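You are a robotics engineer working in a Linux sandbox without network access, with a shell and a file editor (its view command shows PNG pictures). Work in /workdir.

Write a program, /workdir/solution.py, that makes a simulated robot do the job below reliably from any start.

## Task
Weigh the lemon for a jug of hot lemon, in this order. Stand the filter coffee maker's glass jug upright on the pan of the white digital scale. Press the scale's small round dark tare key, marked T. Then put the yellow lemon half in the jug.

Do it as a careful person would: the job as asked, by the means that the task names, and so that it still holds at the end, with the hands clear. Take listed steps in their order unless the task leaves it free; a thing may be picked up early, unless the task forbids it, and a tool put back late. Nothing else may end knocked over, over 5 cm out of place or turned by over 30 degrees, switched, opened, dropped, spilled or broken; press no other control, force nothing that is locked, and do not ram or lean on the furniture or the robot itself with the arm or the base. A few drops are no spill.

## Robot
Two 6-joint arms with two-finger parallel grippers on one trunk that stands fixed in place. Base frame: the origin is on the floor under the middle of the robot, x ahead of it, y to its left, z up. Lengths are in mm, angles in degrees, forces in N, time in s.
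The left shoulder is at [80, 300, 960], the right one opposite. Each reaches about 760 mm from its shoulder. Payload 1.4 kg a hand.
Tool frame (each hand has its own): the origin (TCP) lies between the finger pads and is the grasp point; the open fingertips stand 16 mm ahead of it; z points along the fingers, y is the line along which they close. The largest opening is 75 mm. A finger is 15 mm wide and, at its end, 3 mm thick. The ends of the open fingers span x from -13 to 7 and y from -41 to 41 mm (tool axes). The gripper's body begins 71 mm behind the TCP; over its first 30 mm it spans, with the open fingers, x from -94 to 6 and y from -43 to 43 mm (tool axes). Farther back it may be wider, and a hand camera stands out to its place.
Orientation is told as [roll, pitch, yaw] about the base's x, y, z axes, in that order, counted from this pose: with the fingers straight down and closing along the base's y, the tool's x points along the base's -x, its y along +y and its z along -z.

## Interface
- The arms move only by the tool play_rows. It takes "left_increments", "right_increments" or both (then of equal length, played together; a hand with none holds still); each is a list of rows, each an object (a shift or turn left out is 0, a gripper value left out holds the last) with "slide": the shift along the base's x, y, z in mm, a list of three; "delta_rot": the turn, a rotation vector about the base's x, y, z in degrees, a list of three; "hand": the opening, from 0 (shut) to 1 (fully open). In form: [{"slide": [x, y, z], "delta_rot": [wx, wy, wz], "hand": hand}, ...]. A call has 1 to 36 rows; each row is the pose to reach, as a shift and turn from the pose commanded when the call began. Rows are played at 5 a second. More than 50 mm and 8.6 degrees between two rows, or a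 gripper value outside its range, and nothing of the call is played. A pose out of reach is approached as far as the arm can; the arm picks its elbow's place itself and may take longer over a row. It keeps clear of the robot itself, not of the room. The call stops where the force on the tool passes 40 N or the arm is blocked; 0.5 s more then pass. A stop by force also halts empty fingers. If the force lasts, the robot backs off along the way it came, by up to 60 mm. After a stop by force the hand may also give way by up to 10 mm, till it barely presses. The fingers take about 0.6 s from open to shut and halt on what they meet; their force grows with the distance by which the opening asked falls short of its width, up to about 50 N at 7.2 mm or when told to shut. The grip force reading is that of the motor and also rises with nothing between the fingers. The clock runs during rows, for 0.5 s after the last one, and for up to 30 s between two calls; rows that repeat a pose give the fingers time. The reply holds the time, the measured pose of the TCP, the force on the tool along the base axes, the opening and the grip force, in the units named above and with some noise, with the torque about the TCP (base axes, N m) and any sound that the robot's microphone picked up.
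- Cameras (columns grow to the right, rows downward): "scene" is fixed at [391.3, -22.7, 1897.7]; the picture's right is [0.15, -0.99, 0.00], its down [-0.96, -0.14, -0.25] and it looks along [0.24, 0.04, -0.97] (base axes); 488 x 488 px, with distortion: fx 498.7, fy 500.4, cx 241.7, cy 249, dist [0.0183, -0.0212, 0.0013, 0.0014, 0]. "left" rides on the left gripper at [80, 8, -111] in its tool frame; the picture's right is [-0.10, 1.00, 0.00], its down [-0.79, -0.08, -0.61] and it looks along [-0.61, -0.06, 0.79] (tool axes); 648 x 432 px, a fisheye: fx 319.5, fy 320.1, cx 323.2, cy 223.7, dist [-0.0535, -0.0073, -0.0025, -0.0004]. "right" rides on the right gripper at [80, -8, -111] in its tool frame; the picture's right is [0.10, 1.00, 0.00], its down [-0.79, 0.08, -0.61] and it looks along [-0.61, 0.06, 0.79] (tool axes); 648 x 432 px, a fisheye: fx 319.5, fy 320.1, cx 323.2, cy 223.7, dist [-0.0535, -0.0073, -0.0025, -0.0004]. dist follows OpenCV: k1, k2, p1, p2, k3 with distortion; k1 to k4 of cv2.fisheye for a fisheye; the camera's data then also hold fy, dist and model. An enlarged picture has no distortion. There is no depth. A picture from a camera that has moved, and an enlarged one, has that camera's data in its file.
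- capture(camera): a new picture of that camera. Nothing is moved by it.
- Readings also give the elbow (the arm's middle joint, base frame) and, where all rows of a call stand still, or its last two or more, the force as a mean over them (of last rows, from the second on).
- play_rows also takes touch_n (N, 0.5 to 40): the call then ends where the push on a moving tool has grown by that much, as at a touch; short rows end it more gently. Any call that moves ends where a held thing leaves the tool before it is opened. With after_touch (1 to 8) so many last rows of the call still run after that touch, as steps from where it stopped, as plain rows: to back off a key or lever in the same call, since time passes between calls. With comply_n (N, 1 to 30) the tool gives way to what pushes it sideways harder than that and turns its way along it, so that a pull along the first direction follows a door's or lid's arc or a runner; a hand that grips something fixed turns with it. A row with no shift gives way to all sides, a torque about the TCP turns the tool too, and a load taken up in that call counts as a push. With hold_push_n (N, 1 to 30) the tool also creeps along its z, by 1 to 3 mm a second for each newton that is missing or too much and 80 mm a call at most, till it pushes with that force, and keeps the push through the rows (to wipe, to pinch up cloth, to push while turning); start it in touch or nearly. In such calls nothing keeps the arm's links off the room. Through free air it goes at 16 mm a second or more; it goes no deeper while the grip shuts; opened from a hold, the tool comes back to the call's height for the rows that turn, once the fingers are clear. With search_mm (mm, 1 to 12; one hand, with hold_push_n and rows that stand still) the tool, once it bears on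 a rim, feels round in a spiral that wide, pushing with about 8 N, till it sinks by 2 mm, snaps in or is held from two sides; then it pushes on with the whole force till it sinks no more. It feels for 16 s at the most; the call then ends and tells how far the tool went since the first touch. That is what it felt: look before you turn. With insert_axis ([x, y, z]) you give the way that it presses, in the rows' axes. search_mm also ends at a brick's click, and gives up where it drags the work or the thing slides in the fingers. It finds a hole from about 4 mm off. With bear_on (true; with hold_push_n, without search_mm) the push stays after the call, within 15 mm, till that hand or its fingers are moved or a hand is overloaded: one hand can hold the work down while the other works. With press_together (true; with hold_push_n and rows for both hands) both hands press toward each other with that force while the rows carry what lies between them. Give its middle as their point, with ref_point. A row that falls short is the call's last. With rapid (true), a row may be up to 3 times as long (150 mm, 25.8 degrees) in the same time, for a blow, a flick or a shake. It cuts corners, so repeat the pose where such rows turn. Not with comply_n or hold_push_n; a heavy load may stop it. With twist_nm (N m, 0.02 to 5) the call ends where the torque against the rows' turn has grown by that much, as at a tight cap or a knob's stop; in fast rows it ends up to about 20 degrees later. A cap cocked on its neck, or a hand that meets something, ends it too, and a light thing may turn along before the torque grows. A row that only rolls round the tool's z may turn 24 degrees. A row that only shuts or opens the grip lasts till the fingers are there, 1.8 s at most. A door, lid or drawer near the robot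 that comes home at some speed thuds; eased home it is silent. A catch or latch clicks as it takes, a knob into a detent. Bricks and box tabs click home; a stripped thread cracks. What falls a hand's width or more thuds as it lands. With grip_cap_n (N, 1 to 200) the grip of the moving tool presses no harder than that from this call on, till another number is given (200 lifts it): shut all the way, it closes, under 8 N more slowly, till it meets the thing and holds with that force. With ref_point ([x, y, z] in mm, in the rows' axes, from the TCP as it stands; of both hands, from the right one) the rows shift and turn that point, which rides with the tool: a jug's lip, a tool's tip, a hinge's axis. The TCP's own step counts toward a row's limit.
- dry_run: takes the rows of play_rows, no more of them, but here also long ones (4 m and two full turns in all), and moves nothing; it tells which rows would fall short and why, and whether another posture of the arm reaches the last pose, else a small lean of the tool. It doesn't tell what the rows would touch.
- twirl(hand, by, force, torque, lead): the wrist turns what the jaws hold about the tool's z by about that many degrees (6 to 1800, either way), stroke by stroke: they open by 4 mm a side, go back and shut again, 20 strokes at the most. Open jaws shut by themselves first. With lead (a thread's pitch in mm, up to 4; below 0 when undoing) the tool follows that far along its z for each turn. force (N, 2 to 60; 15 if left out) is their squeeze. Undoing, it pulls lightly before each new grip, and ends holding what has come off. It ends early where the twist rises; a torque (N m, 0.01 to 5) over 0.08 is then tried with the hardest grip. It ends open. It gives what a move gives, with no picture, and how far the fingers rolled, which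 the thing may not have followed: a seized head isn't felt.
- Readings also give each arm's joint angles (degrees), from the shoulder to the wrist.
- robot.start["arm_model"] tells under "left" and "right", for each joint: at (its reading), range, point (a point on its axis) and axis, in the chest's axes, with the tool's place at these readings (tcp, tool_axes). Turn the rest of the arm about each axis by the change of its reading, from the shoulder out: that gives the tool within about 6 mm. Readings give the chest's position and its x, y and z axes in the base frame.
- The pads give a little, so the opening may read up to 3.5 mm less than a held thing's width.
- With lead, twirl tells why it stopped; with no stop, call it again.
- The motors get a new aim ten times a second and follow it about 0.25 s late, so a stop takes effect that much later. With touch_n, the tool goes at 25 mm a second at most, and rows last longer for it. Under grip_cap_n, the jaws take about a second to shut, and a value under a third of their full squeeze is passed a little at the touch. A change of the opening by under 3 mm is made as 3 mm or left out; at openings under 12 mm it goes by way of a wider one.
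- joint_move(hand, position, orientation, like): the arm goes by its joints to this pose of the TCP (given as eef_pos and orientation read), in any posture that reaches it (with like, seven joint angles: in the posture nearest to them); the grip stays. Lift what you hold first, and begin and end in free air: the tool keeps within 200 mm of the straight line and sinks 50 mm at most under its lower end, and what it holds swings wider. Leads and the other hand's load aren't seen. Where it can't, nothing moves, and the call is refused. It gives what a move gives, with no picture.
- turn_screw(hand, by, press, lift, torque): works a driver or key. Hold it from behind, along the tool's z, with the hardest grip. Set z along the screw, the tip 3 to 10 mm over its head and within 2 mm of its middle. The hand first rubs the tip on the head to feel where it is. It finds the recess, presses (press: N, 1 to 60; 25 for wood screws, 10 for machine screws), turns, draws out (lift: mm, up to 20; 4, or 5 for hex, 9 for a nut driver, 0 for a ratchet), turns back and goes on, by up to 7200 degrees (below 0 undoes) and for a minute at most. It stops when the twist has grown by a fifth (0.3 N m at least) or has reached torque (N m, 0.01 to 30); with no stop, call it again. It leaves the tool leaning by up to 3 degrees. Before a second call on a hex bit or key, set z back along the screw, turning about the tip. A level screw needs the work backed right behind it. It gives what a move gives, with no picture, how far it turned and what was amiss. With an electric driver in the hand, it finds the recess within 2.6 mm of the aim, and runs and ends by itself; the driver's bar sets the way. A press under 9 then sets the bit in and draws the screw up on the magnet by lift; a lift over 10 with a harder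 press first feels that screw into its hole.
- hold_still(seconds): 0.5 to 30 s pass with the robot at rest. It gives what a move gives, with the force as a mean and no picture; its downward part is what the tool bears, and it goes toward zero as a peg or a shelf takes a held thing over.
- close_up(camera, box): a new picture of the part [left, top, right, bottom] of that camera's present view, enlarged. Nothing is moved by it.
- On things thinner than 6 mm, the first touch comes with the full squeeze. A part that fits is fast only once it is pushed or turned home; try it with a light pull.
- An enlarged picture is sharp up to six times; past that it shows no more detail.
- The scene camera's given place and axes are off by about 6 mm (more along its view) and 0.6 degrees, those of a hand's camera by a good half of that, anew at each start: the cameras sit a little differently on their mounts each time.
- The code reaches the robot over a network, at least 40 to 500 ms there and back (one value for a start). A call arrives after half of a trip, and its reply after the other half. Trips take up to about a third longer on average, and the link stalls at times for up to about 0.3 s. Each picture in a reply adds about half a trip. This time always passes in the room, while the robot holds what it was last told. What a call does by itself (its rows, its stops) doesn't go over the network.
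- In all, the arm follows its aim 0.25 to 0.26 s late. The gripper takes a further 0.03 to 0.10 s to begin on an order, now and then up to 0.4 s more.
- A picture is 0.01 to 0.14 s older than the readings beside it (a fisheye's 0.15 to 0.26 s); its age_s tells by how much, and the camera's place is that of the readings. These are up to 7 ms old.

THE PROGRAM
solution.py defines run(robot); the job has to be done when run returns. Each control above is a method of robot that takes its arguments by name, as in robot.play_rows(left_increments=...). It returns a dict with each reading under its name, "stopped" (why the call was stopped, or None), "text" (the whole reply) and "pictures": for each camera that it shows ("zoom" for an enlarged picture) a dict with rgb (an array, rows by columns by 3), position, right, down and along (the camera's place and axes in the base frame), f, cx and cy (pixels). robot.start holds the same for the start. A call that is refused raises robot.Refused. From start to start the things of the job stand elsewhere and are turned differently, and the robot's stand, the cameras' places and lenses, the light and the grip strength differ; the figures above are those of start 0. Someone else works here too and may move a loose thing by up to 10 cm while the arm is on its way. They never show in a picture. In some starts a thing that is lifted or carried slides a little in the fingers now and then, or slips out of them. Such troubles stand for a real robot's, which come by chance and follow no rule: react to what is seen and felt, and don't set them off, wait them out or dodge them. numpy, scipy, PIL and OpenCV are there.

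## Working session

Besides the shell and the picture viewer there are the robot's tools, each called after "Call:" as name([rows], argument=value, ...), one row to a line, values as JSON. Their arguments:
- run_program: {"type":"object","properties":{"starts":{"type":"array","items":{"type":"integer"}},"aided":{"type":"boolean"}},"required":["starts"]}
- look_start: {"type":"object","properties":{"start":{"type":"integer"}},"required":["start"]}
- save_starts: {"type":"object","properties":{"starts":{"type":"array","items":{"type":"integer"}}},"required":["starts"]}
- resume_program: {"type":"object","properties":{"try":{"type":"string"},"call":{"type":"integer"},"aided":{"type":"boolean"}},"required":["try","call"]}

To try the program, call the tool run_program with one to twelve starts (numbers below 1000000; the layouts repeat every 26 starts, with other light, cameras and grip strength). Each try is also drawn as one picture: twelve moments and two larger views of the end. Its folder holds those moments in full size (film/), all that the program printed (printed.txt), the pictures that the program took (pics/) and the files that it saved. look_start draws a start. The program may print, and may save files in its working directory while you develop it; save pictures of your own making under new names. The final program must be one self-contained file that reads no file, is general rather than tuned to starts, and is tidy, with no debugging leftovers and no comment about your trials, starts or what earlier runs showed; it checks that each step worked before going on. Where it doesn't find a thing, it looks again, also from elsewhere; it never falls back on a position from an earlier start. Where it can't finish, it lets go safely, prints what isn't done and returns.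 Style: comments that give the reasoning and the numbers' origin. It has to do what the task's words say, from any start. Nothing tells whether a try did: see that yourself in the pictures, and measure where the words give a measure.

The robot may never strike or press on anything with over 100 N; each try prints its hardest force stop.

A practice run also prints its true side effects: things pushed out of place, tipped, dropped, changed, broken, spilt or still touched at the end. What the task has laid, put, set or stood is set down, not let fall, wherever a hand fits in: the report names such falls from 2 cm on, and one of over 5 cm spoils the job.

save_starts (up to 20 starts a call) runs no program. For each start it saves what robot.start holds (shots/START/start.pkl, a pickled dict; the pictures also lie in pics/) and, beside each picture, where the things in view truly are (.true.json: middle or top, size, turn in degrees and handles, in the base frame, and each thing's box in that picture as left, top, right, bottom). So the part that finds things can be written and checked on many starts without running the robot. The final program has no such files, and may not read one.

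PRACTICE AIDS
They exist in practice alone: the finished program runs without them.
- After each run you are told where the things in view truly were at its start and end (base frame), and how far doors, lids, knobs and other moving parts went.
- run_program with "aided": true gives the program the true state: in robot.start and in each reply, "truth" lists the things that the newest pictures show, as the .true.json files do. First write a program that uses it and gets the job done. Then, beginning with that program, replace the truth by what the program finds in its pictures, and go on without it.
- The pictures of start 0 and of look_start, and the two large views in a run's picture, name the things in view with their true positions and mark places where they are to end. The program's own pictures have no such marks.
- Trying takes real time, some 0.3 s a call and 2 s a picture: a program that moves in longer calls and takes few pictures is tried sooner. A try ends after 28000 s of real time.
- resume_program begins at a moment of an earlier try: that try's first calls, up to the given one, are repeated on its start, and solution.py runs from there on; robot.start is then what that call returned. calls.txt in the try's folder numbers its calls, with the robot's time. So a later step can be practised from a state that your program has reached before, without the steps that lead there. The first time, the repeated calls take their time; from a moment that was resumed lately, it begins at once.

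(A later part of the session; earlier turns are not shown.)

```bash
cd /workdir; cat src/c_view.py src/d_arm.py
```

```text
# ---------------------------------------------------------------- pictures

class View:
    """A picture, and the camera that maps the base frame onto it."""

    def __init__(self, picture):
        self.rgb = np.asarray(picture["rgb"], np.float32)
        axes = np.transpose([picture["right"], picture["down"], picture["along"]])
        self.camera = Pose(picture["position"], Rotation.from_matrix(axes).as_matrix())
        self.focal = np.array([picture["f"], picture.get("fy", picture["f"])], float)
        self.centre = np.array([picture["cx"], picture["cy"]], float)
        self.fisheye = picture.get("model") == "fisheye"
        self.lens = np.array(picture.get("dist", np.zeros(5)), float)
        self.size = np.array(self.rgb.shape[1::-1])
        self.maps = {}
        self.free = np.ones(self.rgb.shape[:2], np.uint8)  # 0 where the own hand is
        self.free[[0, -1]] = self.free[:, [0, -1]] = 0
        if self.fisheye:  # black outside the lens's circle
            rows, columns = np.indices(self.free.shape)
            self.free[np.hypot(columns - self.centre[0], rows - self.centre[1]) > 312] = 0

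    def project(self, points):
        x, y, z = np.moveaxis(self.camera.to_own(points), -1, 0)
        if self.fisheye:
            radius = np.hypot(x, y) + 1e-9
            angle = np.minimum(np.arctan2(radius, z), 1.5)
            gain = angle * np.polyval(np.r_[self.lens[3::-1], 1], angle ** 2) / radius
        else:  # the tangential terms come to under half a pixel
            z = np.maximum(z, 1)
            gain = np.polyval(np.r_[self.lens[1::-1], 1], np.minimum((x * x + y * y) / z ** 2, 1)) / z
        return np.stack([x * gain, y * gain], -1) * self.focal + self.centre

    def ray(self, pixels):
        flat = (np.asarray(pixels, float) - self.centre) / self.focal
        seen = np.linalg.norm(flat, axis=-1, keepdims=True) + 1e-9
        terms, true = np.r_[self.lens[3::-1] if self.fisheye else self.lens[1::-1], 1], seen
        for _ in range(8):
            true = seen / np.polyval(terms, true ** 2)
        angle = true if self.fisheye else np.arctan(true)
        return np.concatenate([flat / seen * np.sin(angle), np.cos(angle)], -1) @ self.camera.axes.T

    def sample(self, image, pixels):
        pixels = np.asarray(pixels, np.float32)
        return cv2.remap(image, pixels[..., 0], pixels[..., 1], cv2.INTER_LINEAR)

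    def indices(self, pixels):
        """Rows and columns; what lies outside falls on the border, which isn't free."""
        columns, rows = np.moveaxis(np.rint(pixels).astype(int).clip(0, self.size - 1), -1, 0)
        return rows, columns

    def cover(self, points):
        """Mark the part of the picture as hidden that a convex body takes up."""
        rim = np.vstack([along([a, b], 10) for a in points for b in points])
        hull = cv2.convexHull(self.project(rim).astype(np.int32))
        cv2.fillConvexPoly(self.free, hull, 0)
        cv2.polylines(self.free, [hull], True, 0, 7)

    def slopes(self, channel, blur=0.8):
        smooth = cv2.GaussianBlur(channel(self.rgb), (0, 0), blur)
        return np.dstack(np.gradient(smooth)[::-1])

    def edges(self, outline, pose):
        """An outline's points, their pixels, the normals there and which have a bright side."""
        rows = outline(pose.to_own(self.camera.place))
        points = pose.to_base(rows[:, :3])
        pixels = self.project(points)
        tangent = unit(self.project(points + rows[:, 3:6] @ pose.axes.T) - pixels)
        return points, pixels, tangent[:, ::-1] * [1, -1], rows[:, 6] > 0

    def room_axes(self):
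        """The room's three directions as this view has them, by tiles, frames and worktop.

        A straight edge spans a plane with the eye, and that plane holds the edge's direction.
        """
        slopes = self.slopes(brightness, 1.0)
        products = cv2.GaussianBlur(slopes[..., [0, 0, 1]] * slopes[..., [0, 1, 1]], (0, 0), 3)
        xx, xy, yy = np.moveaxis(products, 2, 0)
        straight = np.hypot(xx - yy, 2 * xy)
        free = cv2.erode(self.free, np.ones((9, 9))) > 0
        rows, columns = np.nonzero(free & (straight > 0.9 * (xx + yy)) & (straight > 0.02 ** 2))
        normal = np.arctan2(2 * xy, xx - yy)[rows, columns] / 2
        pixels, tangent = np.c_[columns, rows], np.c_[-np.sin(normal), np.cos(normal)]
        planes = unit(np.cross(self.ray(pixels), self.ray(pixels + tangent)))
        axes = np.eye(3)
        for width in np.radians([6, 6, 4, 4, 3, 3, 2, 2, 2, 2, 2, 2]):
            miss = (planes @ axes).ravel()
            jacobian = np.cross(axes.T, planes[:, None]).reshape(-1, 3)
            weighted = jacobian.T / (1 + (miss / width) ** 2) ** 2
            step = np.linalg.solve(weighted @ jacobian + 5 * np.eye(3), -weighted @ miss)
            axes = turn(np.degrees(step)) @ axes
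        return axes

    def edge_maps(self, channel):
        """For 16 directions, without and with a bright side: has a pixel such an edge near it?

        Clutter has edges everywhere, so only what exceeds the mean around it counts.
        """
        if channel not in self.maps:
            slopes = self.slopes(channel, 1.5)
            steep = np.linalg.norm(slopes, axis=2)
            cosines = np.tensordot(np.float32(ring(16)[:, :2]), slopes, (1, 2)) / (steep + 1e-6)
            maps = cosines.clip(0) ** 6 * (steep / 0.1).clip(0, 1)
            maps = np.concatenate([np.maximum(maps, np.roll(maps, 8, 0)), maps])
            maps = [cv2.dilate(each, np.ones((5, 5))) for each in maps]
            self.maps[channel] = np.array([each - cv2.blur(each, (41, 41)) for each in maps]) * self.free
        return self.maps[channel]

    def search(self, thing, guesses, spread, step=3):
        """The guessed poses, each shifted by up to `spread` mm onto edges; the best first.

        The shifts move or scale the outline by `step` pixels at a time.
        """
        found = []
        for guess in guesses:
            distance = np.linalg.norm(guess.place - self.camera.place)
            sight = unit(guess.place - self.camera.place)
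            side = unit(np.cross(sight, self.camera.axes[:, 1]))
            ways = np.array([side, np.cross(sight, side), sight])
            strides = step * distance / self.focal[0] * np.array([1, 1, distance / thing.size])
            counts = np.abs(ways).sum(1) * spread // strides
            lattice = np.stack(np.meshgrid(*(np.arange(-n, n + 1) for n in counts)), -1).reshape(-1, 3)
            shifts = lattice * strides @ ways
            shifts = shifts[np.abs(shifts).max(1) <= spread]
            points, _, normals, sided = self.edges(thing.outline, guess)
            layers = np.rint(np.arctan2(*normals.T[::-1]) * 8 / np.pi).astype(int) % 16 + 16 * sided
            rows, columns = self.indices(self.project(points + shifts[:, None]))
            scores = self.edge_maps(thing.channel)[layers, rows, columns].mean(1)
            found.append((scores.max(), guess.shifted(shifts[scores.argmax()])))
        return [pose for _, pose in sorted(found, key=lambda each: -each[0])]

    def fit(self, thing, guess, tilt=0.3, swivel=30.0):
        """Draw an outline onto the edges near it. Gives the share that agrees, and the pose.

        `tilt` and `swivel` are the degrees by which the guess may be off level and heading.
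        """
        slopes, pose = self.slopes(thing.channel), guess
        stiffness = np.array([0.01, 0.01, 0.01, 1 / tilt, 1 / tilt, 1 / swivel])
        for reach in 7, 7, 5, 5, 3, 3, 2, 2:
            points, pixels, normals, sided = self.edges(thing.outline, pose)
            steps = np.arange(-reach, reach + 0.1, 0.25)
            crossing = self.sample(slopes, pixels[:, None] + steps[:, None] * normals[:, None])
            rise = np.sum(crossing * normals[:, None], 2)
            rise *= (rise ** 2 / (np.sum(crossing ** 2, 2) + 1e-9)) ** 2  # not edges at an angle
            rise = np.where(sided[:, None], rise, np.abs(rise))
            peaks = (rise >= np.roll(rise, 1, 1)) & (rise >= np.roll(rise, -1, 1))
            peaks[:, [0, -1]] = False
            rise = (rise * peaks / 0.08).clip(0, 1)
            best = np.argmax(rise * np.exp(-(steps / reach) ** 2), 1)
            seen = self.free[self.indices(pixels)]
            offset, trust = steps[best], rise[np.arange(len(best)), best] * seen
            moves = [*np.eye(3), *(np.radians(np.cross(axis, points - pose.place)) for axis in np.eye(3))]
            jacobian = np.transpose([np.sum((self.project(points + move) - pixels) * normals, 1) for move in moves])
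            so_far = np.r_[pose.place - guess.place, turn_vector(pose.axes @ guess.axes.T)]
            change = np.zeros(6)
            for _ in range(6):
                weight = trust / (1 + ((offset - jacobian @ change) / (reach / 3)) ** 2)
                change = np.linalg.solve((jacobian.T * weight) @ jacobian + np.diag(stiffness ** 2),
                                         jacobian.T @ (weight * offset) - stiffness ** 2 * so_far)
            pose = Pose(pose.place + change[:3], turn(change[3:]) @ pose.axes)
        return np.sum(weight) / max(np.sum(seen), 0.5 * len(seen)), pose

    def best(self, thing, poses, **freedom):
        share, pose = max((self.fit(thing, pose, **freedom) for pose in poses),
                          key=lambda each: each[0], default=(0, None))
        self.share = share
        return pose if share >= thing.enough else None

    def locate(self, thing, guess, spread, turns=(0,), **freedom):
        """The pose of a thing that is within `spread` mm of the guess, or None."""
        poses = self.search(thing, [guess.turned(angle) for angle in turns], spread)
        return self.best(thing, poses[:3], **freedom)

    def scan(self, thing):
        """The pose of a thing anywhere on the worktop within the arms' reach, or None."""
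        cells = np.array([[x, y, COUNTER + thing.height]
                          for x in range(450, 951, 100) for y in range(-550, 451, 100)])
        shown = self.free[self.indices(self.project(cells + 30 * UP))] > 0
        cells = cells[shown & (np.linalg.norm(cells - self.camera.place, axis=1) > 150)]
        guesses = [Pose(cell, turn(attitude)) for cell in cells for attitude in thing.attitudes]
        poses = []
        for rough in self.search(thing._replace(outline=thing.rough), guesses, 55, step=4)[:8]:
            poses += self.search(thing, [rough.turned(angle) for angle in thing.turns], 15)[:2]
        return self.best(thing, poses)

# ---------------------------------------------------------------- the arms

class Interrupted(Exception):
    """The robot ended a move early: a force stop, or a held thing left the hand."""


class Arm:
    """One arm, driven so that it comes to rest where it is asked to.

    The joints are springs with dry friction, so each one trails its command by
    a fixed angle and gives under a load. Both are added to the command.
    """

    JOINTS = [0, 1, 3, 4, 5, 6]  # the third of the seven readings is a dummy
    # Measured as command minus reading after free moves, shoulder to wrist.
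    TRAIL = np.array([0.2, 0.6, 0.45, 0.43, 0.28, 0.25])  # degrees, at a reach of 470 mm
    TRAIL_GROWTH = np.array([0, 1.8, 1.8, 0, 0, 0]) / 1000  # per mm of reach beyond that
    STIFFNESS = np.array([80.0, 80.0, 80.0, 10.0, 10.0, 10.0])  # N m / rad
    ELBOW_STRAIGHT = 18.0  # the arm is stretched at 14; nearer, it loses a direction

    def __init__(self, robot, side):
        self.robot, self.side, self.reading = robot, side, robot.start
        model = robot.start["arm_model"][side]
        chest = Pose(robot.start["chest position"], np.transpose(robot.start["chest axes"]))
        pick = lambda key: np.array(model[key], float)[self.JOINTS]
        self.zero, self.limits = pick("at"), pick("range")
        self.limits[2, 0] = self.ELBOW_STRAIGHT - 3
        self.pivots, self.spindles = chest.to_base(pick("point")), unit(pick("axis") @ chest.axes.T)
        tool = Rotation.from_matrix(np.transpose(model["tool_axes"])).as_matrix()
        self.zero_pose = chest.carrying(Pose(model["tcp"], tool))
        self.command = None  # pose last commanded; None while it isn't known
        self.trail = np.zeros(6)  # friction share of that command
        self.skew = np.eye(3)  # true tool axes in the read ones, from pictures
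        self.mount = np.zeros(3)  # true less given camera place, in the tool frame
        self.load = None  # (force on the tool, where it acts in the tool frame)

    # -- kinematics

    def forward(self, joints):
        """Tool pose, and its Jacobian in mm and degrees per degree."""
        axes, shift, pivots, spindles = np.eye(3), np.zeros(3), [], []
        for pivot, spindle, angle in zip(self.pivots, self.spindles, joints - self.zero):
            pivots.append(axes @ pivot + shift)
            spindles.append(axes @ spindle)
            axes = axes @ turn(spindle * angle)
            shift = pivots[-1] - axes @ pivot
        pose = Pose(shift, axes).carrying(self.zero_pose)
        sweep = np.radians(np.cross(spindles, pose.place - pivots))
        return pose, np.hstack([sweep, spindles]).T

    def solve(self, pose, joints):
        """Joint angles nearest to a read-frame pose, and by how many mm they miss it."""
        weight = np.array([1, 1, 1, 3, 3, 3.0])  # a degree counts as 3 mm
        for _ in range(40):
            now, jacobian = self.forward(joints)
            miss = weight * np.r_[pose.place - now.place, turn_vector(pose.axes @ now.axes.T)]
            if np.linalg.norm(miss) < 0.02:
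                break
            jacobian = weight[:, None] * jacobian
            step = np.linalg.solve(jacobian.T @ jacobian + 0.01 * np.eye(6), jacobian.T @ miss)
            joints = np.clip(joints + step / max(1, np.abs(step).max() / 15), *self.limits.T)
        return joints, np.linalg.norm(miss)

    def as_read(self, pose):
        return Pose(pose.place, pose.axes @ self.skew.T)

    def reaches(self, pose, spare=0.0):
        """Whether the pose can be taken, and also one that lies `spare` mm farther out."""
        outward = spare * level(self.bearing(pose.place))
        joints, miss = self.solve(self.as_read(pose.shifted(outward)), self.zero)
        room = np.minimum(joints - self.limits[:, 0], self.limits[:, 1] - joints)
        return miss < 0.5 and room.min() > 3

    def bearing(self, place):
        """Heading from the shoulder to a place: the one that reaches farthest."""
        return heading_of(place - self.pivots[0])

    # -- readings

    def read(self, name):
        return np.array(self.reading[f"{self.side}_{name}"], float)

    @property
    def read_pose(self):
        axes = Rotation.from_euler("xyz", self.read("orientation"), degrees=True).as_matrix()
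        return Pose(self.read("eef_pos"), axes @ FINGERS_DOWN)

    @property
    def pose(self):
        read = self.read_pose
        return Pose(read.place, read.axes @ self.skew)

    @property
    def joints(self):
        return self.solve(self.read_pose, self.read("joint angles")[self.JOINTS])[0]

    @property
    def opening(self):
        return float(self.read("grip_width"))

    # -- the hand's camera

    def view(self, picture):
        """A picture of this hand's camera, with the errors known so far taken out."""
        view, pose = View(picture), self.pose
        view.camera = pose.carrying(self.read_pose.inverse().carrying(view.camera).shifted(self.mount))
        return view

    def look(self):
        """A new view, in which the hand's own fingers and body are masked."""
        view = self.view(self.robot.capture(camera=self.side)["pictures"][self.side])
        finger = np.r_[FINGER, [[14, 66, -64], [-50, 37.5, -75]]]
        finger[:, 1] -= (FULL_OPENING - self.opening) / 2
        body = np.array([[x, y, z] for x, z in ((12, -66), (-20, -110)) for y in (-55, 55)])
        for part in finger, finger * [1, -1, 1], body:
            view.cover(self.pose.to_base(part))
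        return view

    def calibrate(self):
        """Learn how the camera sits on the open hand, and how the hand hangs on the arm."""
        view = self.view(self.robot.capture(camera=self.side)["pictures"][self.side])
        fingers = view.locate(FINGERS, self.pose, 10, tilt=0.01, swivel=0.01)
        if fingers is not None:
            self.mount = self.mount - self.pose.to_own(fingers.place)
        self.skew = self.read_pose.axes.T @ self.look().room_axes().T @ self.pose.axes

    # -- motion

    def go_by_joints(self, pose):
        """The one call with an absolute aim; rows count from that aim afterwards."""
        pose = self.as_read(pose)
        angles = Rotation.from_matrix(pose.axes @ FINGERS_DOWN).as_euler("xyz", degrees=True)
        self.reading = self.robot.joint_move(
            hand=self.side, position=pose.place.tolist(), orientation=angles.tolist())
        self.command, self.trail = pose, np.zeros(6)

    def play(self, commands, opening=None, **options):
        """Command these read-frame poses, one row each."""
        for first in range(0, len(commands), 36):
            rows = []
            for pose in commands[first:first + 36]:
                rows.append({"slide": (pose.place - self.command.place).tolist(),
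                             "delta_rot": turn_vector(pose.axes @ self.command.axes.T).tolist()})
                if opening is not None:
                    rows[-1]["hand"] = opening / FULL_OPENING
            self.reading = self.robot.play_rows(**{f"{self.side}_increments": rows}, **options)
            self.command = pose
            if self.reading["stopped"] or "out of reach" in self.reading["text"]:
                self.command = None
                raise Interrupted(self.reading["stopped"] or "a pose was out of reach")

    def take_command(self):
        """After an early end the command isn't known: set it to where the arm is."""
        if self.command is None:
            self.go_by_joints(self.pose)

    def friction(self):
        return self.TRAIL + self.TRAIL_GROWTH * max(apart(self.pose.place, self.pivots[0]) - 470, 0)

    def commanded(self, joints, push=None):
        """The command under which the arm rests at these joint angles."""
        pose, jacobian = self.forward(joints)
        wrench = np.zeros(6)
        for force, where in filter(None, [self.load, push]):
            wrench += np.r_[force, np.cross(pose.axes @ where, force) / 1000]
        torque = np.degrees(jacobian[:3]).T @ wrench[:3] / 1000 + jacobian[3:].T @ wrench[3:]
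        give = np.degrees(torque / self.STIFFNESS)
        return self.forward(np.clip(joints + self.trail - give, *self.limits.T))[0]

    def move(self, *poses, speed=120.0, opening=None):
        """Go through the poses on straight lines, at so many mm a second."""
        self.take_command()
        start, joints, commands = self.read_pose, self.joints, []
        anchor = joints.copy()  # where each joint last changed its trail
        for goal in map(self.as_read, poses):
            shift, swing = goal.place - start.place, turn_vector(goal.axes @ start.axes.T)
            # Five rows a second; 5 degrees a row leaves room for the trail under 8.6.
            count = int(max(np.linalg.norm(shift) / (speed / 5), np.linalg.norm(swing) / 5)) + 1
            for part in np.arange(1, count + 1) / count:
                joints, miss = self.solve(
                    Pose(start.place + part * shift, turn(part * swing) @ start.axes), joints)
                moved = np.abs(joints - anchor) > 0.08
                self.trail[moved] = (np.sign(joints - anchor) * self.TRAIL)[moved]
                anchor[moved] = joints[moved]
                commands.append(self.commanded(joints))
            start = goal
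        self.play(commands + commands[-1:], opening)

    def settle(self, pose, within=2.0):
        """Take out what the model of friction and load has left over."""
        for _ in range(3):
            if np.linalg.norm(pose.place - self.pose.place) < within:
                break
            joints = self.joints
            lack = self.solve(self.as_read(pose), joints)[0] - joints
            trail = np.where(np.abs(lack) > 0.08, np.sign(lack) * self.TRAIL, self.trail)
            aim = self.solve(self.command, joints)[0] + lack + trail - self.trail
            self.trail = trail
            self.play([self.forward(np.clip(aim, *self.limits.T))[0]] * 2)

    def push_down(self, force, where):
        """Bear straight down with a point of the tool, from the present pose."""
        joints = self.joints
        self.trail = self.TRAIL * np.sign(
            self.solve(self.read_pose.shifted(-2 * UP), joints)[0] - joints)
        steps = np.arange(2.0, force + 1.9, 2.0).clip(max=force)
        commands = [self.commanded(joints, (f * UP, where)) for f in steps]
        self.play(commands + commands[-1:])

    def grip(self, opening, force=None):
        self.take_command()
        options = {} if force is None else {"grip_cap_n": force}
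        self.play([self.command] * 3, opening, **options)
```

```bash
cd /workdir; cat dev/p.py; cat solution.py | tail -80
```

```text
import pickle,sys,time
for f in 'a_base b_things c_view d_arm'.split(): exec(compile(open(f'/workdir/src/{f}.py').read(),f,'exec'))
np.set_printoptions(precision=1,suppress=True,linewidth=200)
S=[3,6,8,12,13,16,18,19,20,22,25,27]
class Rb: pass
def data(s):
    st,log,mv=pickle.load(open(f'/workdir/runs/010_start{s}/log.pkl','rb')); return st,{t:(side,r,p) for t,side,r,p in log},{t['name']:t for t in st['truth']}
def arm(st,side,r):
    rb=Rb(); rb.start=st; a=Arm(rb,side); a.reading=r; return a
def draw(v,outline,pose,im=None,col=(255,0,0),k=1):
    if im is None: im=cv2.resize((255*(v.rgb/255)**.75).astype(np.uint8),None,fx=k,fy=k,interpolation=cv2.INTER_CUBIC)
    for u in v.edges(getattr(outline,'outline',outline),pose)[1]: cv2.circle(im,tuple(int(round(x)) for x in (u+.5)*k-.5),1,col,-1)
    return im
def crop(im,c,w,h): return cv2.getRectSubPix(im,(w,h),(float(round(c[0])),float(round(c[1]))))
def mont(ims,cols,out='/workdir/dev/a.png'):
    ims=list(ims)
    while len(ims)%cols: ims.append(ims[0]*0)
    cv2.imwrite(out,np.vstack([np.hstack(ims[r:r+cols]) for r in range(0,len(ims),cols)])[:,:,::-1])
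def use(a,L,tag):
    a.reading=L[tag][1]; a.robot.capture=lambda camera:{'pictures':{camera:L[tag][2]}}; return a
def truth(T):
    sc=Pose.upright(np.array(T['kitchen scale']['centre'])+9*UP,T['kitchen scale']['yaw']+90)
    h=T['coffee jug']['yaw']+180; ax=np.array(T['coffee jug']['handles'][0])+103*level(h); ax[2]=828
    return sc,Pose.upright(ax,h),Pose.upright(np.array(T['lemon half']['centre'])-13*UP,0)
    def move(self, *poses, speed=120.0, opening=None):
        """Go through the poses on straight lines, at so many mm a second."""
        self.take_command()
        start, joints, commands = self.read_pose, self.joints, []
        anchor = joints.copy()  # where each joint last changed its trail
        for goal in map(self.as_read, poses):
            shift, swing = goal.place - start.place, turn_vector(goal.axes @ start.axes.T)
            # Five rows a second; 5 degrees a row leaves room for the trail under 8.6.
            count = int(max(np.linalg.norm(shift) / (speed / 5), np.linalg.norm(swing) / 5)) + 1
            for part in np.arange(1, count + 1) / count:
                joints, miss = self.solve(
                    Pose(start.place + part * shift, turn(part * swing) @ start.axes), joints)
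                moved = np.abs(joints - anchor) > 0.08
                self.trail[moved] = (np.sign(joints - anchor) * self.TRAIL)[moved]
                anchor[moved] = joints[moved]
                commands.append(self.commanded(joints))
            start = goal
        self.play(commands + commands[-1:], opening)

    def settle(self, pose, within=2.0):
        """Take out what the model of friction and load has left over."""
        for _ in range(3):
            if np.linalg.norm(pose.place - self.pose.place) < within:
                break
            joints = self.joints
            lack = self.solve(self.as_read(pose), joints)[0] - joints
            trail = np.where(np.abs(lack) > 0.08, np.sign(lack) * self.TRAIL, self.trail)
            aim = self.solve(self.command, joints)[0] + lack + trail - self.trail
            self.trail = trail
            self.play([self.forward(np.clip(aim, *self.limits.T))[0]] * 2)

    def push_down(self, force, where):
        """Bear straight down with a point of the tool, from the present pose."""
        joints = self.joints
        self.trail = self.TRAIL * np.sign(
            self.solve(self.read_pose.shifted(-2 * UP), joints)[0] - joints)
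        steps = np.arange(2.0, force + 1.9, 2.0).clip(max=force)
        commands = [self.commanded(joints, (f * UP, where)) for f in steps]
        self.play(commands + commands[-1:])

    def grip(self, opening, force=None):
        self.take_command()
        options = {} if force is None else {"grip_cap_n": force}
        self.play([self.command] * 3, opening, **options)


FULL_OPENING = 75.0
import pickle
np.set_printoptions(precision=1,suppress=True,linewidth=200)
def show(a,tag,goal=None):
    r=a.reading; h=a.side
    print(tag,r['clock'],'p',a.pose.place,'err',None if goal is None else a.pose.place-goal.place,'o',r[h+'_orientation'],'F',r[h+'_wrist_force'],'g',r[h+'_grip_width'],r[h+'_grip_force'],'lag',None if a.command is None else np.round(a.solve(a.command,a.joints)[0]-a.joints,2).tolist(),r['stopped'] or '')
def go(a,g,settle=False,**k):
    a.move(g,**k); show(a,'go',g)
    if settle: a.settle(g); show(a,' settle',g)
def run(robot):
    T={t['name']:t for t in robot.start['truth']}; log=[]; mv=[]
    L,R=Arm(robot,'left'),Arm(robot,'right')
    def snap(a,tag,**k):
        r=robot.capture(camera=a.side if a else 'scene') if not k else robot.close_up(camera='scene',**k)
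        log.append((tag,a and a.side,a and a.reading,list(r['pictures'].values())[0]))
    def mov(a,g,**k):
        j=a.joints; a.move(g,**k); mv.append((a.side,j,a.joints,a.solve(a.command,a.joints)[0],a.trail.copy()))
    L.go_by_joints(Pose([460,250,970],tool_axes(0,65))); R.go_by_joints(Pose([400,-300,970],tool_axes(0,45)))
    snap(L,'survey');snap(R,'park');snap(None,'scene')
    H=np.array(T['coffee jug']['handles'][0]); yaw=T['coffee jug']['yaw']+180; ax=H+103*level(yaw); ax[2]=828
    for d in (210,145):
        mov(L,Pose(ax-d*level(yaw)+100*UP,tool_axes(yaw,75))); snap(L,f'jug{d}')
    mov(L,Pose([460,250,970],tool_axes(0,65)))
    pan=np.array(T['kitchen scale pan']['top']); y=L.bearing(pan); g=Pose(pan-90*level(y)+115*UP,tool_axes(y,75))
    if L.reaches(g,10):
        mov(L,g); snap(L,'pan'); mov(L,g.shifted(-15*UP)); mov(L,g.shifted(5*UP)); mov(L,Pose([460,250,970],tool_axes(0,65)))
    key=np.array(T['kitchen scale tare button']['handles'][0]); y=R.bearing(key)+10
    for h in (80,30):
        mov(R,Pose(key+(h+13)*UP-8*level(y),tool_axes(y,40))); snap(R,f'key{h}')
    lem=np.array(T['lemon half']['centre'])-13*UP; y=R.bearing(lem)
    mov(R,R.pose.shifted(60*UP))
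    for h,b in ((80,50),(35,12),(55,10)):
        mov(R,Pose(lem+(h+13)*UP-b*level(y),tool_axes(y,45))); snap(R,f'lem{h}')
    pickle.dump((robot.start,log,mv),open('log.pkl','wb'))
```

```bash
cd /workdir; cat dev/dbg.py dev/t9.py dev/t12.py dev/v3.py; ls runs; ls runs/010_start3 runs/009_start0 runs/009_start0/pics; cat runs/009_start0/printed.txt | head -80
```

```text
FULL_OPENING = 75.0
import pickle
np.set_printoptions(precision=1,suppress=True,linewidth=200)
def show(a,tag,goal=None):
    r=a.reading; h=a.side
    print(tag,r['clock'],'p',a.pose.place,'err',None if goal is None else a.pose.place-goal.place,'o',r[h+'_orientation'],'F',r[h+'_wrist_force'],'g',r[h+'_grip_width'],r[h+'_grip_force'],'lag',None if a.command is None else np.round(a.solve(a.command,a.joints)[0]-a.joints,2).tolist(),r['stopped'] or '')
def go(a,g,settle=False,**k):
    a.move(g,**k); show(a,'go',g)
    if settle: a.settle(g); show(a,' settle',g)
exec(open('dev/p.py').read())
E=[]
for s in S:
    if s in(12,16,20): continue
    st,L,T=data(s); sc,jug,lem=truth(T)
    a=arm(st,'right',st); use(a,L,'park').calibrate()
    v=use(a,L,'key30').look(); P=v.locate(SCALE,sc,40,tilt=5)
    true=sc.carrying(P.inverse().carrying(a.pose)); a.skew=a.read_pose.axes.T@true.axes; off=true.place-a.pose.place; o=[]
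    for tag in('park','key30','lem80','lem55','lem35'):
        v=use(a,L,tag).look(); P=v.locate(LEMON,lem,40,tilt=3)
        if P is None: o.append([np.nan]*4); continue
        e=P.place+off-lem.place; sight=lem.place-off-v.camera.place; o.append([np.linalg.norm(sight),e@unit(sight),e[2],P.tilt])
    E.append(o)
print(np.nanmean(E,0),np.nanstd(E,0),sep='\n')
exec(open('dev/p.py').read())
def rep(v,th,tr):
    t=time.time(); P=v.scan(th); return f'{th.name} {v.share:.2f} '+('NONE' if P is None else f'{P.place-tr.place} {wrap(P.heading-tr.heading):.0f} {P.tilt:.0f}')+f' {time.time()-t:.0f}s |'
for s in map(int,sys.argv[1:]):
    st,L,T=data(s); sc,jug,lem=truth(T)
    a=arm(st,'left',st); use(a,L,'survey').calibrate(); o=[rep(a.look(),JUG,jug)]
    a=arm(st,'right',st); use(a,L,'park').calibrate(); v=a.look(); o+=[rep(v,SCALE,sc),rep(v,LEMON,lem)]
    v=View(L['scene'][2]); o+=[rep(v,SCALE,sc),rep(v,LEMON,lem)]; print(s,*o,flush=True)
import sys,cv2,numpy as np
out=sys.argv[1];T=[]
for f in sys.argv[2:]:
    im=cv2.imread(f); im=cv2.resize(im,(648,432)) if 'zoom' in f else im[::-1,::-1].copy(); cv2.putText(im,f[5:8]+f[-14:],(3,15),0,.6,(0,255,255),1); T.append(im)
while len(T)%3:T.append(T[0]*0)
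cv2.imwrite(out,np.vstack([np.hstack(T[r:r+3]) for r in range(0,len(T),3)]))
002_start1
004_start0
005_start0
006_start0
007_start0
007_start1
007_start2
008_start0
009_start0
010_start12
010_start13
010_start16
010_start18
010_start19
010_start20
010_start22
010_start25
010_start27
010_start3
010_start6
010_start8
runs/009_start0:
calls.txt
film
film.png
pics
printed.txt
solution.py

runs/009_start0/pics:
071_right.json
071_right.png
073_right.json
073_right.png
075_right.json
075_right.png
078_right.json
078_right.png
080_right.json
080_right.png
083_right.json
083_right.png
089_right.json
089_right.png
091_right.json
091_right.png
094_right.json
094_right.png
098_zoom.json
098_zoom.png

runs/010_start3:
calls.txt
film
film.png
log.pkl
pics
printed.txt
solution.py
sync 68.7 p [ 709.1 -298.4  842. ] err None o [0.2, -45.1, -0.2] F [-0.4, 0.8, -0.1] g 74.6 0.1 lag [-0.07, 0.05, -0.05, -0.0, 0.05, -0.05] 
go 70.1 p [ 713.1 -299.7  831.2] err [0.5 0.3 2.8] o [-0.1, -45.2, 0.2] F [-2.4, -0.4, 1.4] g 74.6 0.0 lag [-0.23, 0.87, -0.39, -0.53, 0.02, -0.16] 
 settle 72.6 p [ 711.9 -301.7  827.7] err [-0.7 -1.7 -0.7] o [-0.3, -44.8, -0.1] F [-10.4, 1.0, 2.7] g 74.6 0.1 lag [-0.09, 1.03, -0.55, 0.62, 0.22, -0.28] 
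go 75.1 p [ 711.9 -301.3  804.5] err [-0.7 -1.3  1.1] o [-0.3, -44.9, 0.2] F [0.0, -0.1, 2.3] g 74.6 0.1 lag [-0.13, 0.91, 0.26, -0.58, -0.43, -0.09] 
push 76.8 p [ 710.9 -301.4  802. ] err None o [-0.5, -44.6, 0.5] F [2.4, 1.0, 4.2] g 74.6 0.0 lag [-0.2, 1.4, 0.95, 1.17, -0.32, -0.07] 
grip 80.3 p [ 711.5 -302.3  802.3] err None o [-0.4, -44.8, 0.5] F [3.1, 0.0, 3.4] g 49.0 8.8 lag [-0.08, 1.42, 0.86, 1.44, -0.13, 0.02] 
go 82.9 p [ 695.5 -299.3  841.8] err [ -5.1   0.7 -11.6] o [-0.1, -43.2, 0.2] F [12.2, -0.1, -2.5] g 49.0 9.0 lag [0.13, -1.48, 0.38, -0.45, 0.31, 0.37] 
go 86.5 p [ 588.3 -151.6  984.8] err [-1.7 -1.6 -5.2] o [0.1, -49.2, 30.0] F [5.6, 2.4, 1.7] g 47.7 11.2 lag [0.31, -0.85, 0.09, 0.17, -0.3, -0.02] 
go 89.1 p [667.3 -42.2 982.3] err [-0.8 -0.3  3.9] o [0.2, -53.2, 22.8] F [1.1, -0.2, 1.2] g 47.4 9.7 lag [0.22, 1.09, -0.54, 0.26, 0.38, 0.17] 
 settle 92.8 p [667.1 -42.6 980. ] err [-1.  -0.7  1.6] o [-0.4, -52.9, 23.2] F [1.7, 0.3, -2.3] g 47.4 8.9 lag [0.15, -0.84, -1.52, 0.45, 0.06, -0.25] 
go 95.7 p [664.9 -41.5 930. ] err [-3.2  0.4 -8.4] o [0.2, -51.8, 22.8] F [6.8, 3.8, 0.4] g 47.4 9.3 lag [0.06, -0.98, -0.04, -0.79, -0.39, 0.07] 
open 98.6 p [666.3 -42.6 930.3] err None o [0.1, -51.9, 22.7] F [-0.2, 0.1, 0.5] g 60.5 0.0 lag [0.17, -1.22, 0.41, -0.9, -0.48, 0.08] 
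0.5
right_grip_force: 0.0
right_joint angles: [23.0, 58.3, 0.0, 42.2, 27.6, 90.1, 0.2]
right_elbow: [285.0, -204.1, 1098.9]
right joints allow a turn about the tool's z of: [120.0, -120.0]
chest position: [-0.0, -0.0, 960.1]
chest axes: [[1.0, 0.0, 0.0], [0.0, 1.0, 0.0], [0.0, 0.0, 1.0]]
heard: thud
go 102.0 p [ 640.2  -52.4 1004. ] err [-0.3  1.2 -4.4] o [0.0, -52.5, 23.0] F [1.2, -0.4, -2.1] g 60.5 0.0 lag [0.07, -1.17, -0.22, 0.2, -0.43, -0.36] 
go 106.0 p [ 400.2 -300.4  981.3] err [ 0.2 -0.4  1.3] o [0.0, -40.3, 0.1] F [2.0, 0.3, 1.2] g 60.5 0.0 lag [-0.08, -0.43, 0.45, 0.53, -0.18, -0.11] 
```

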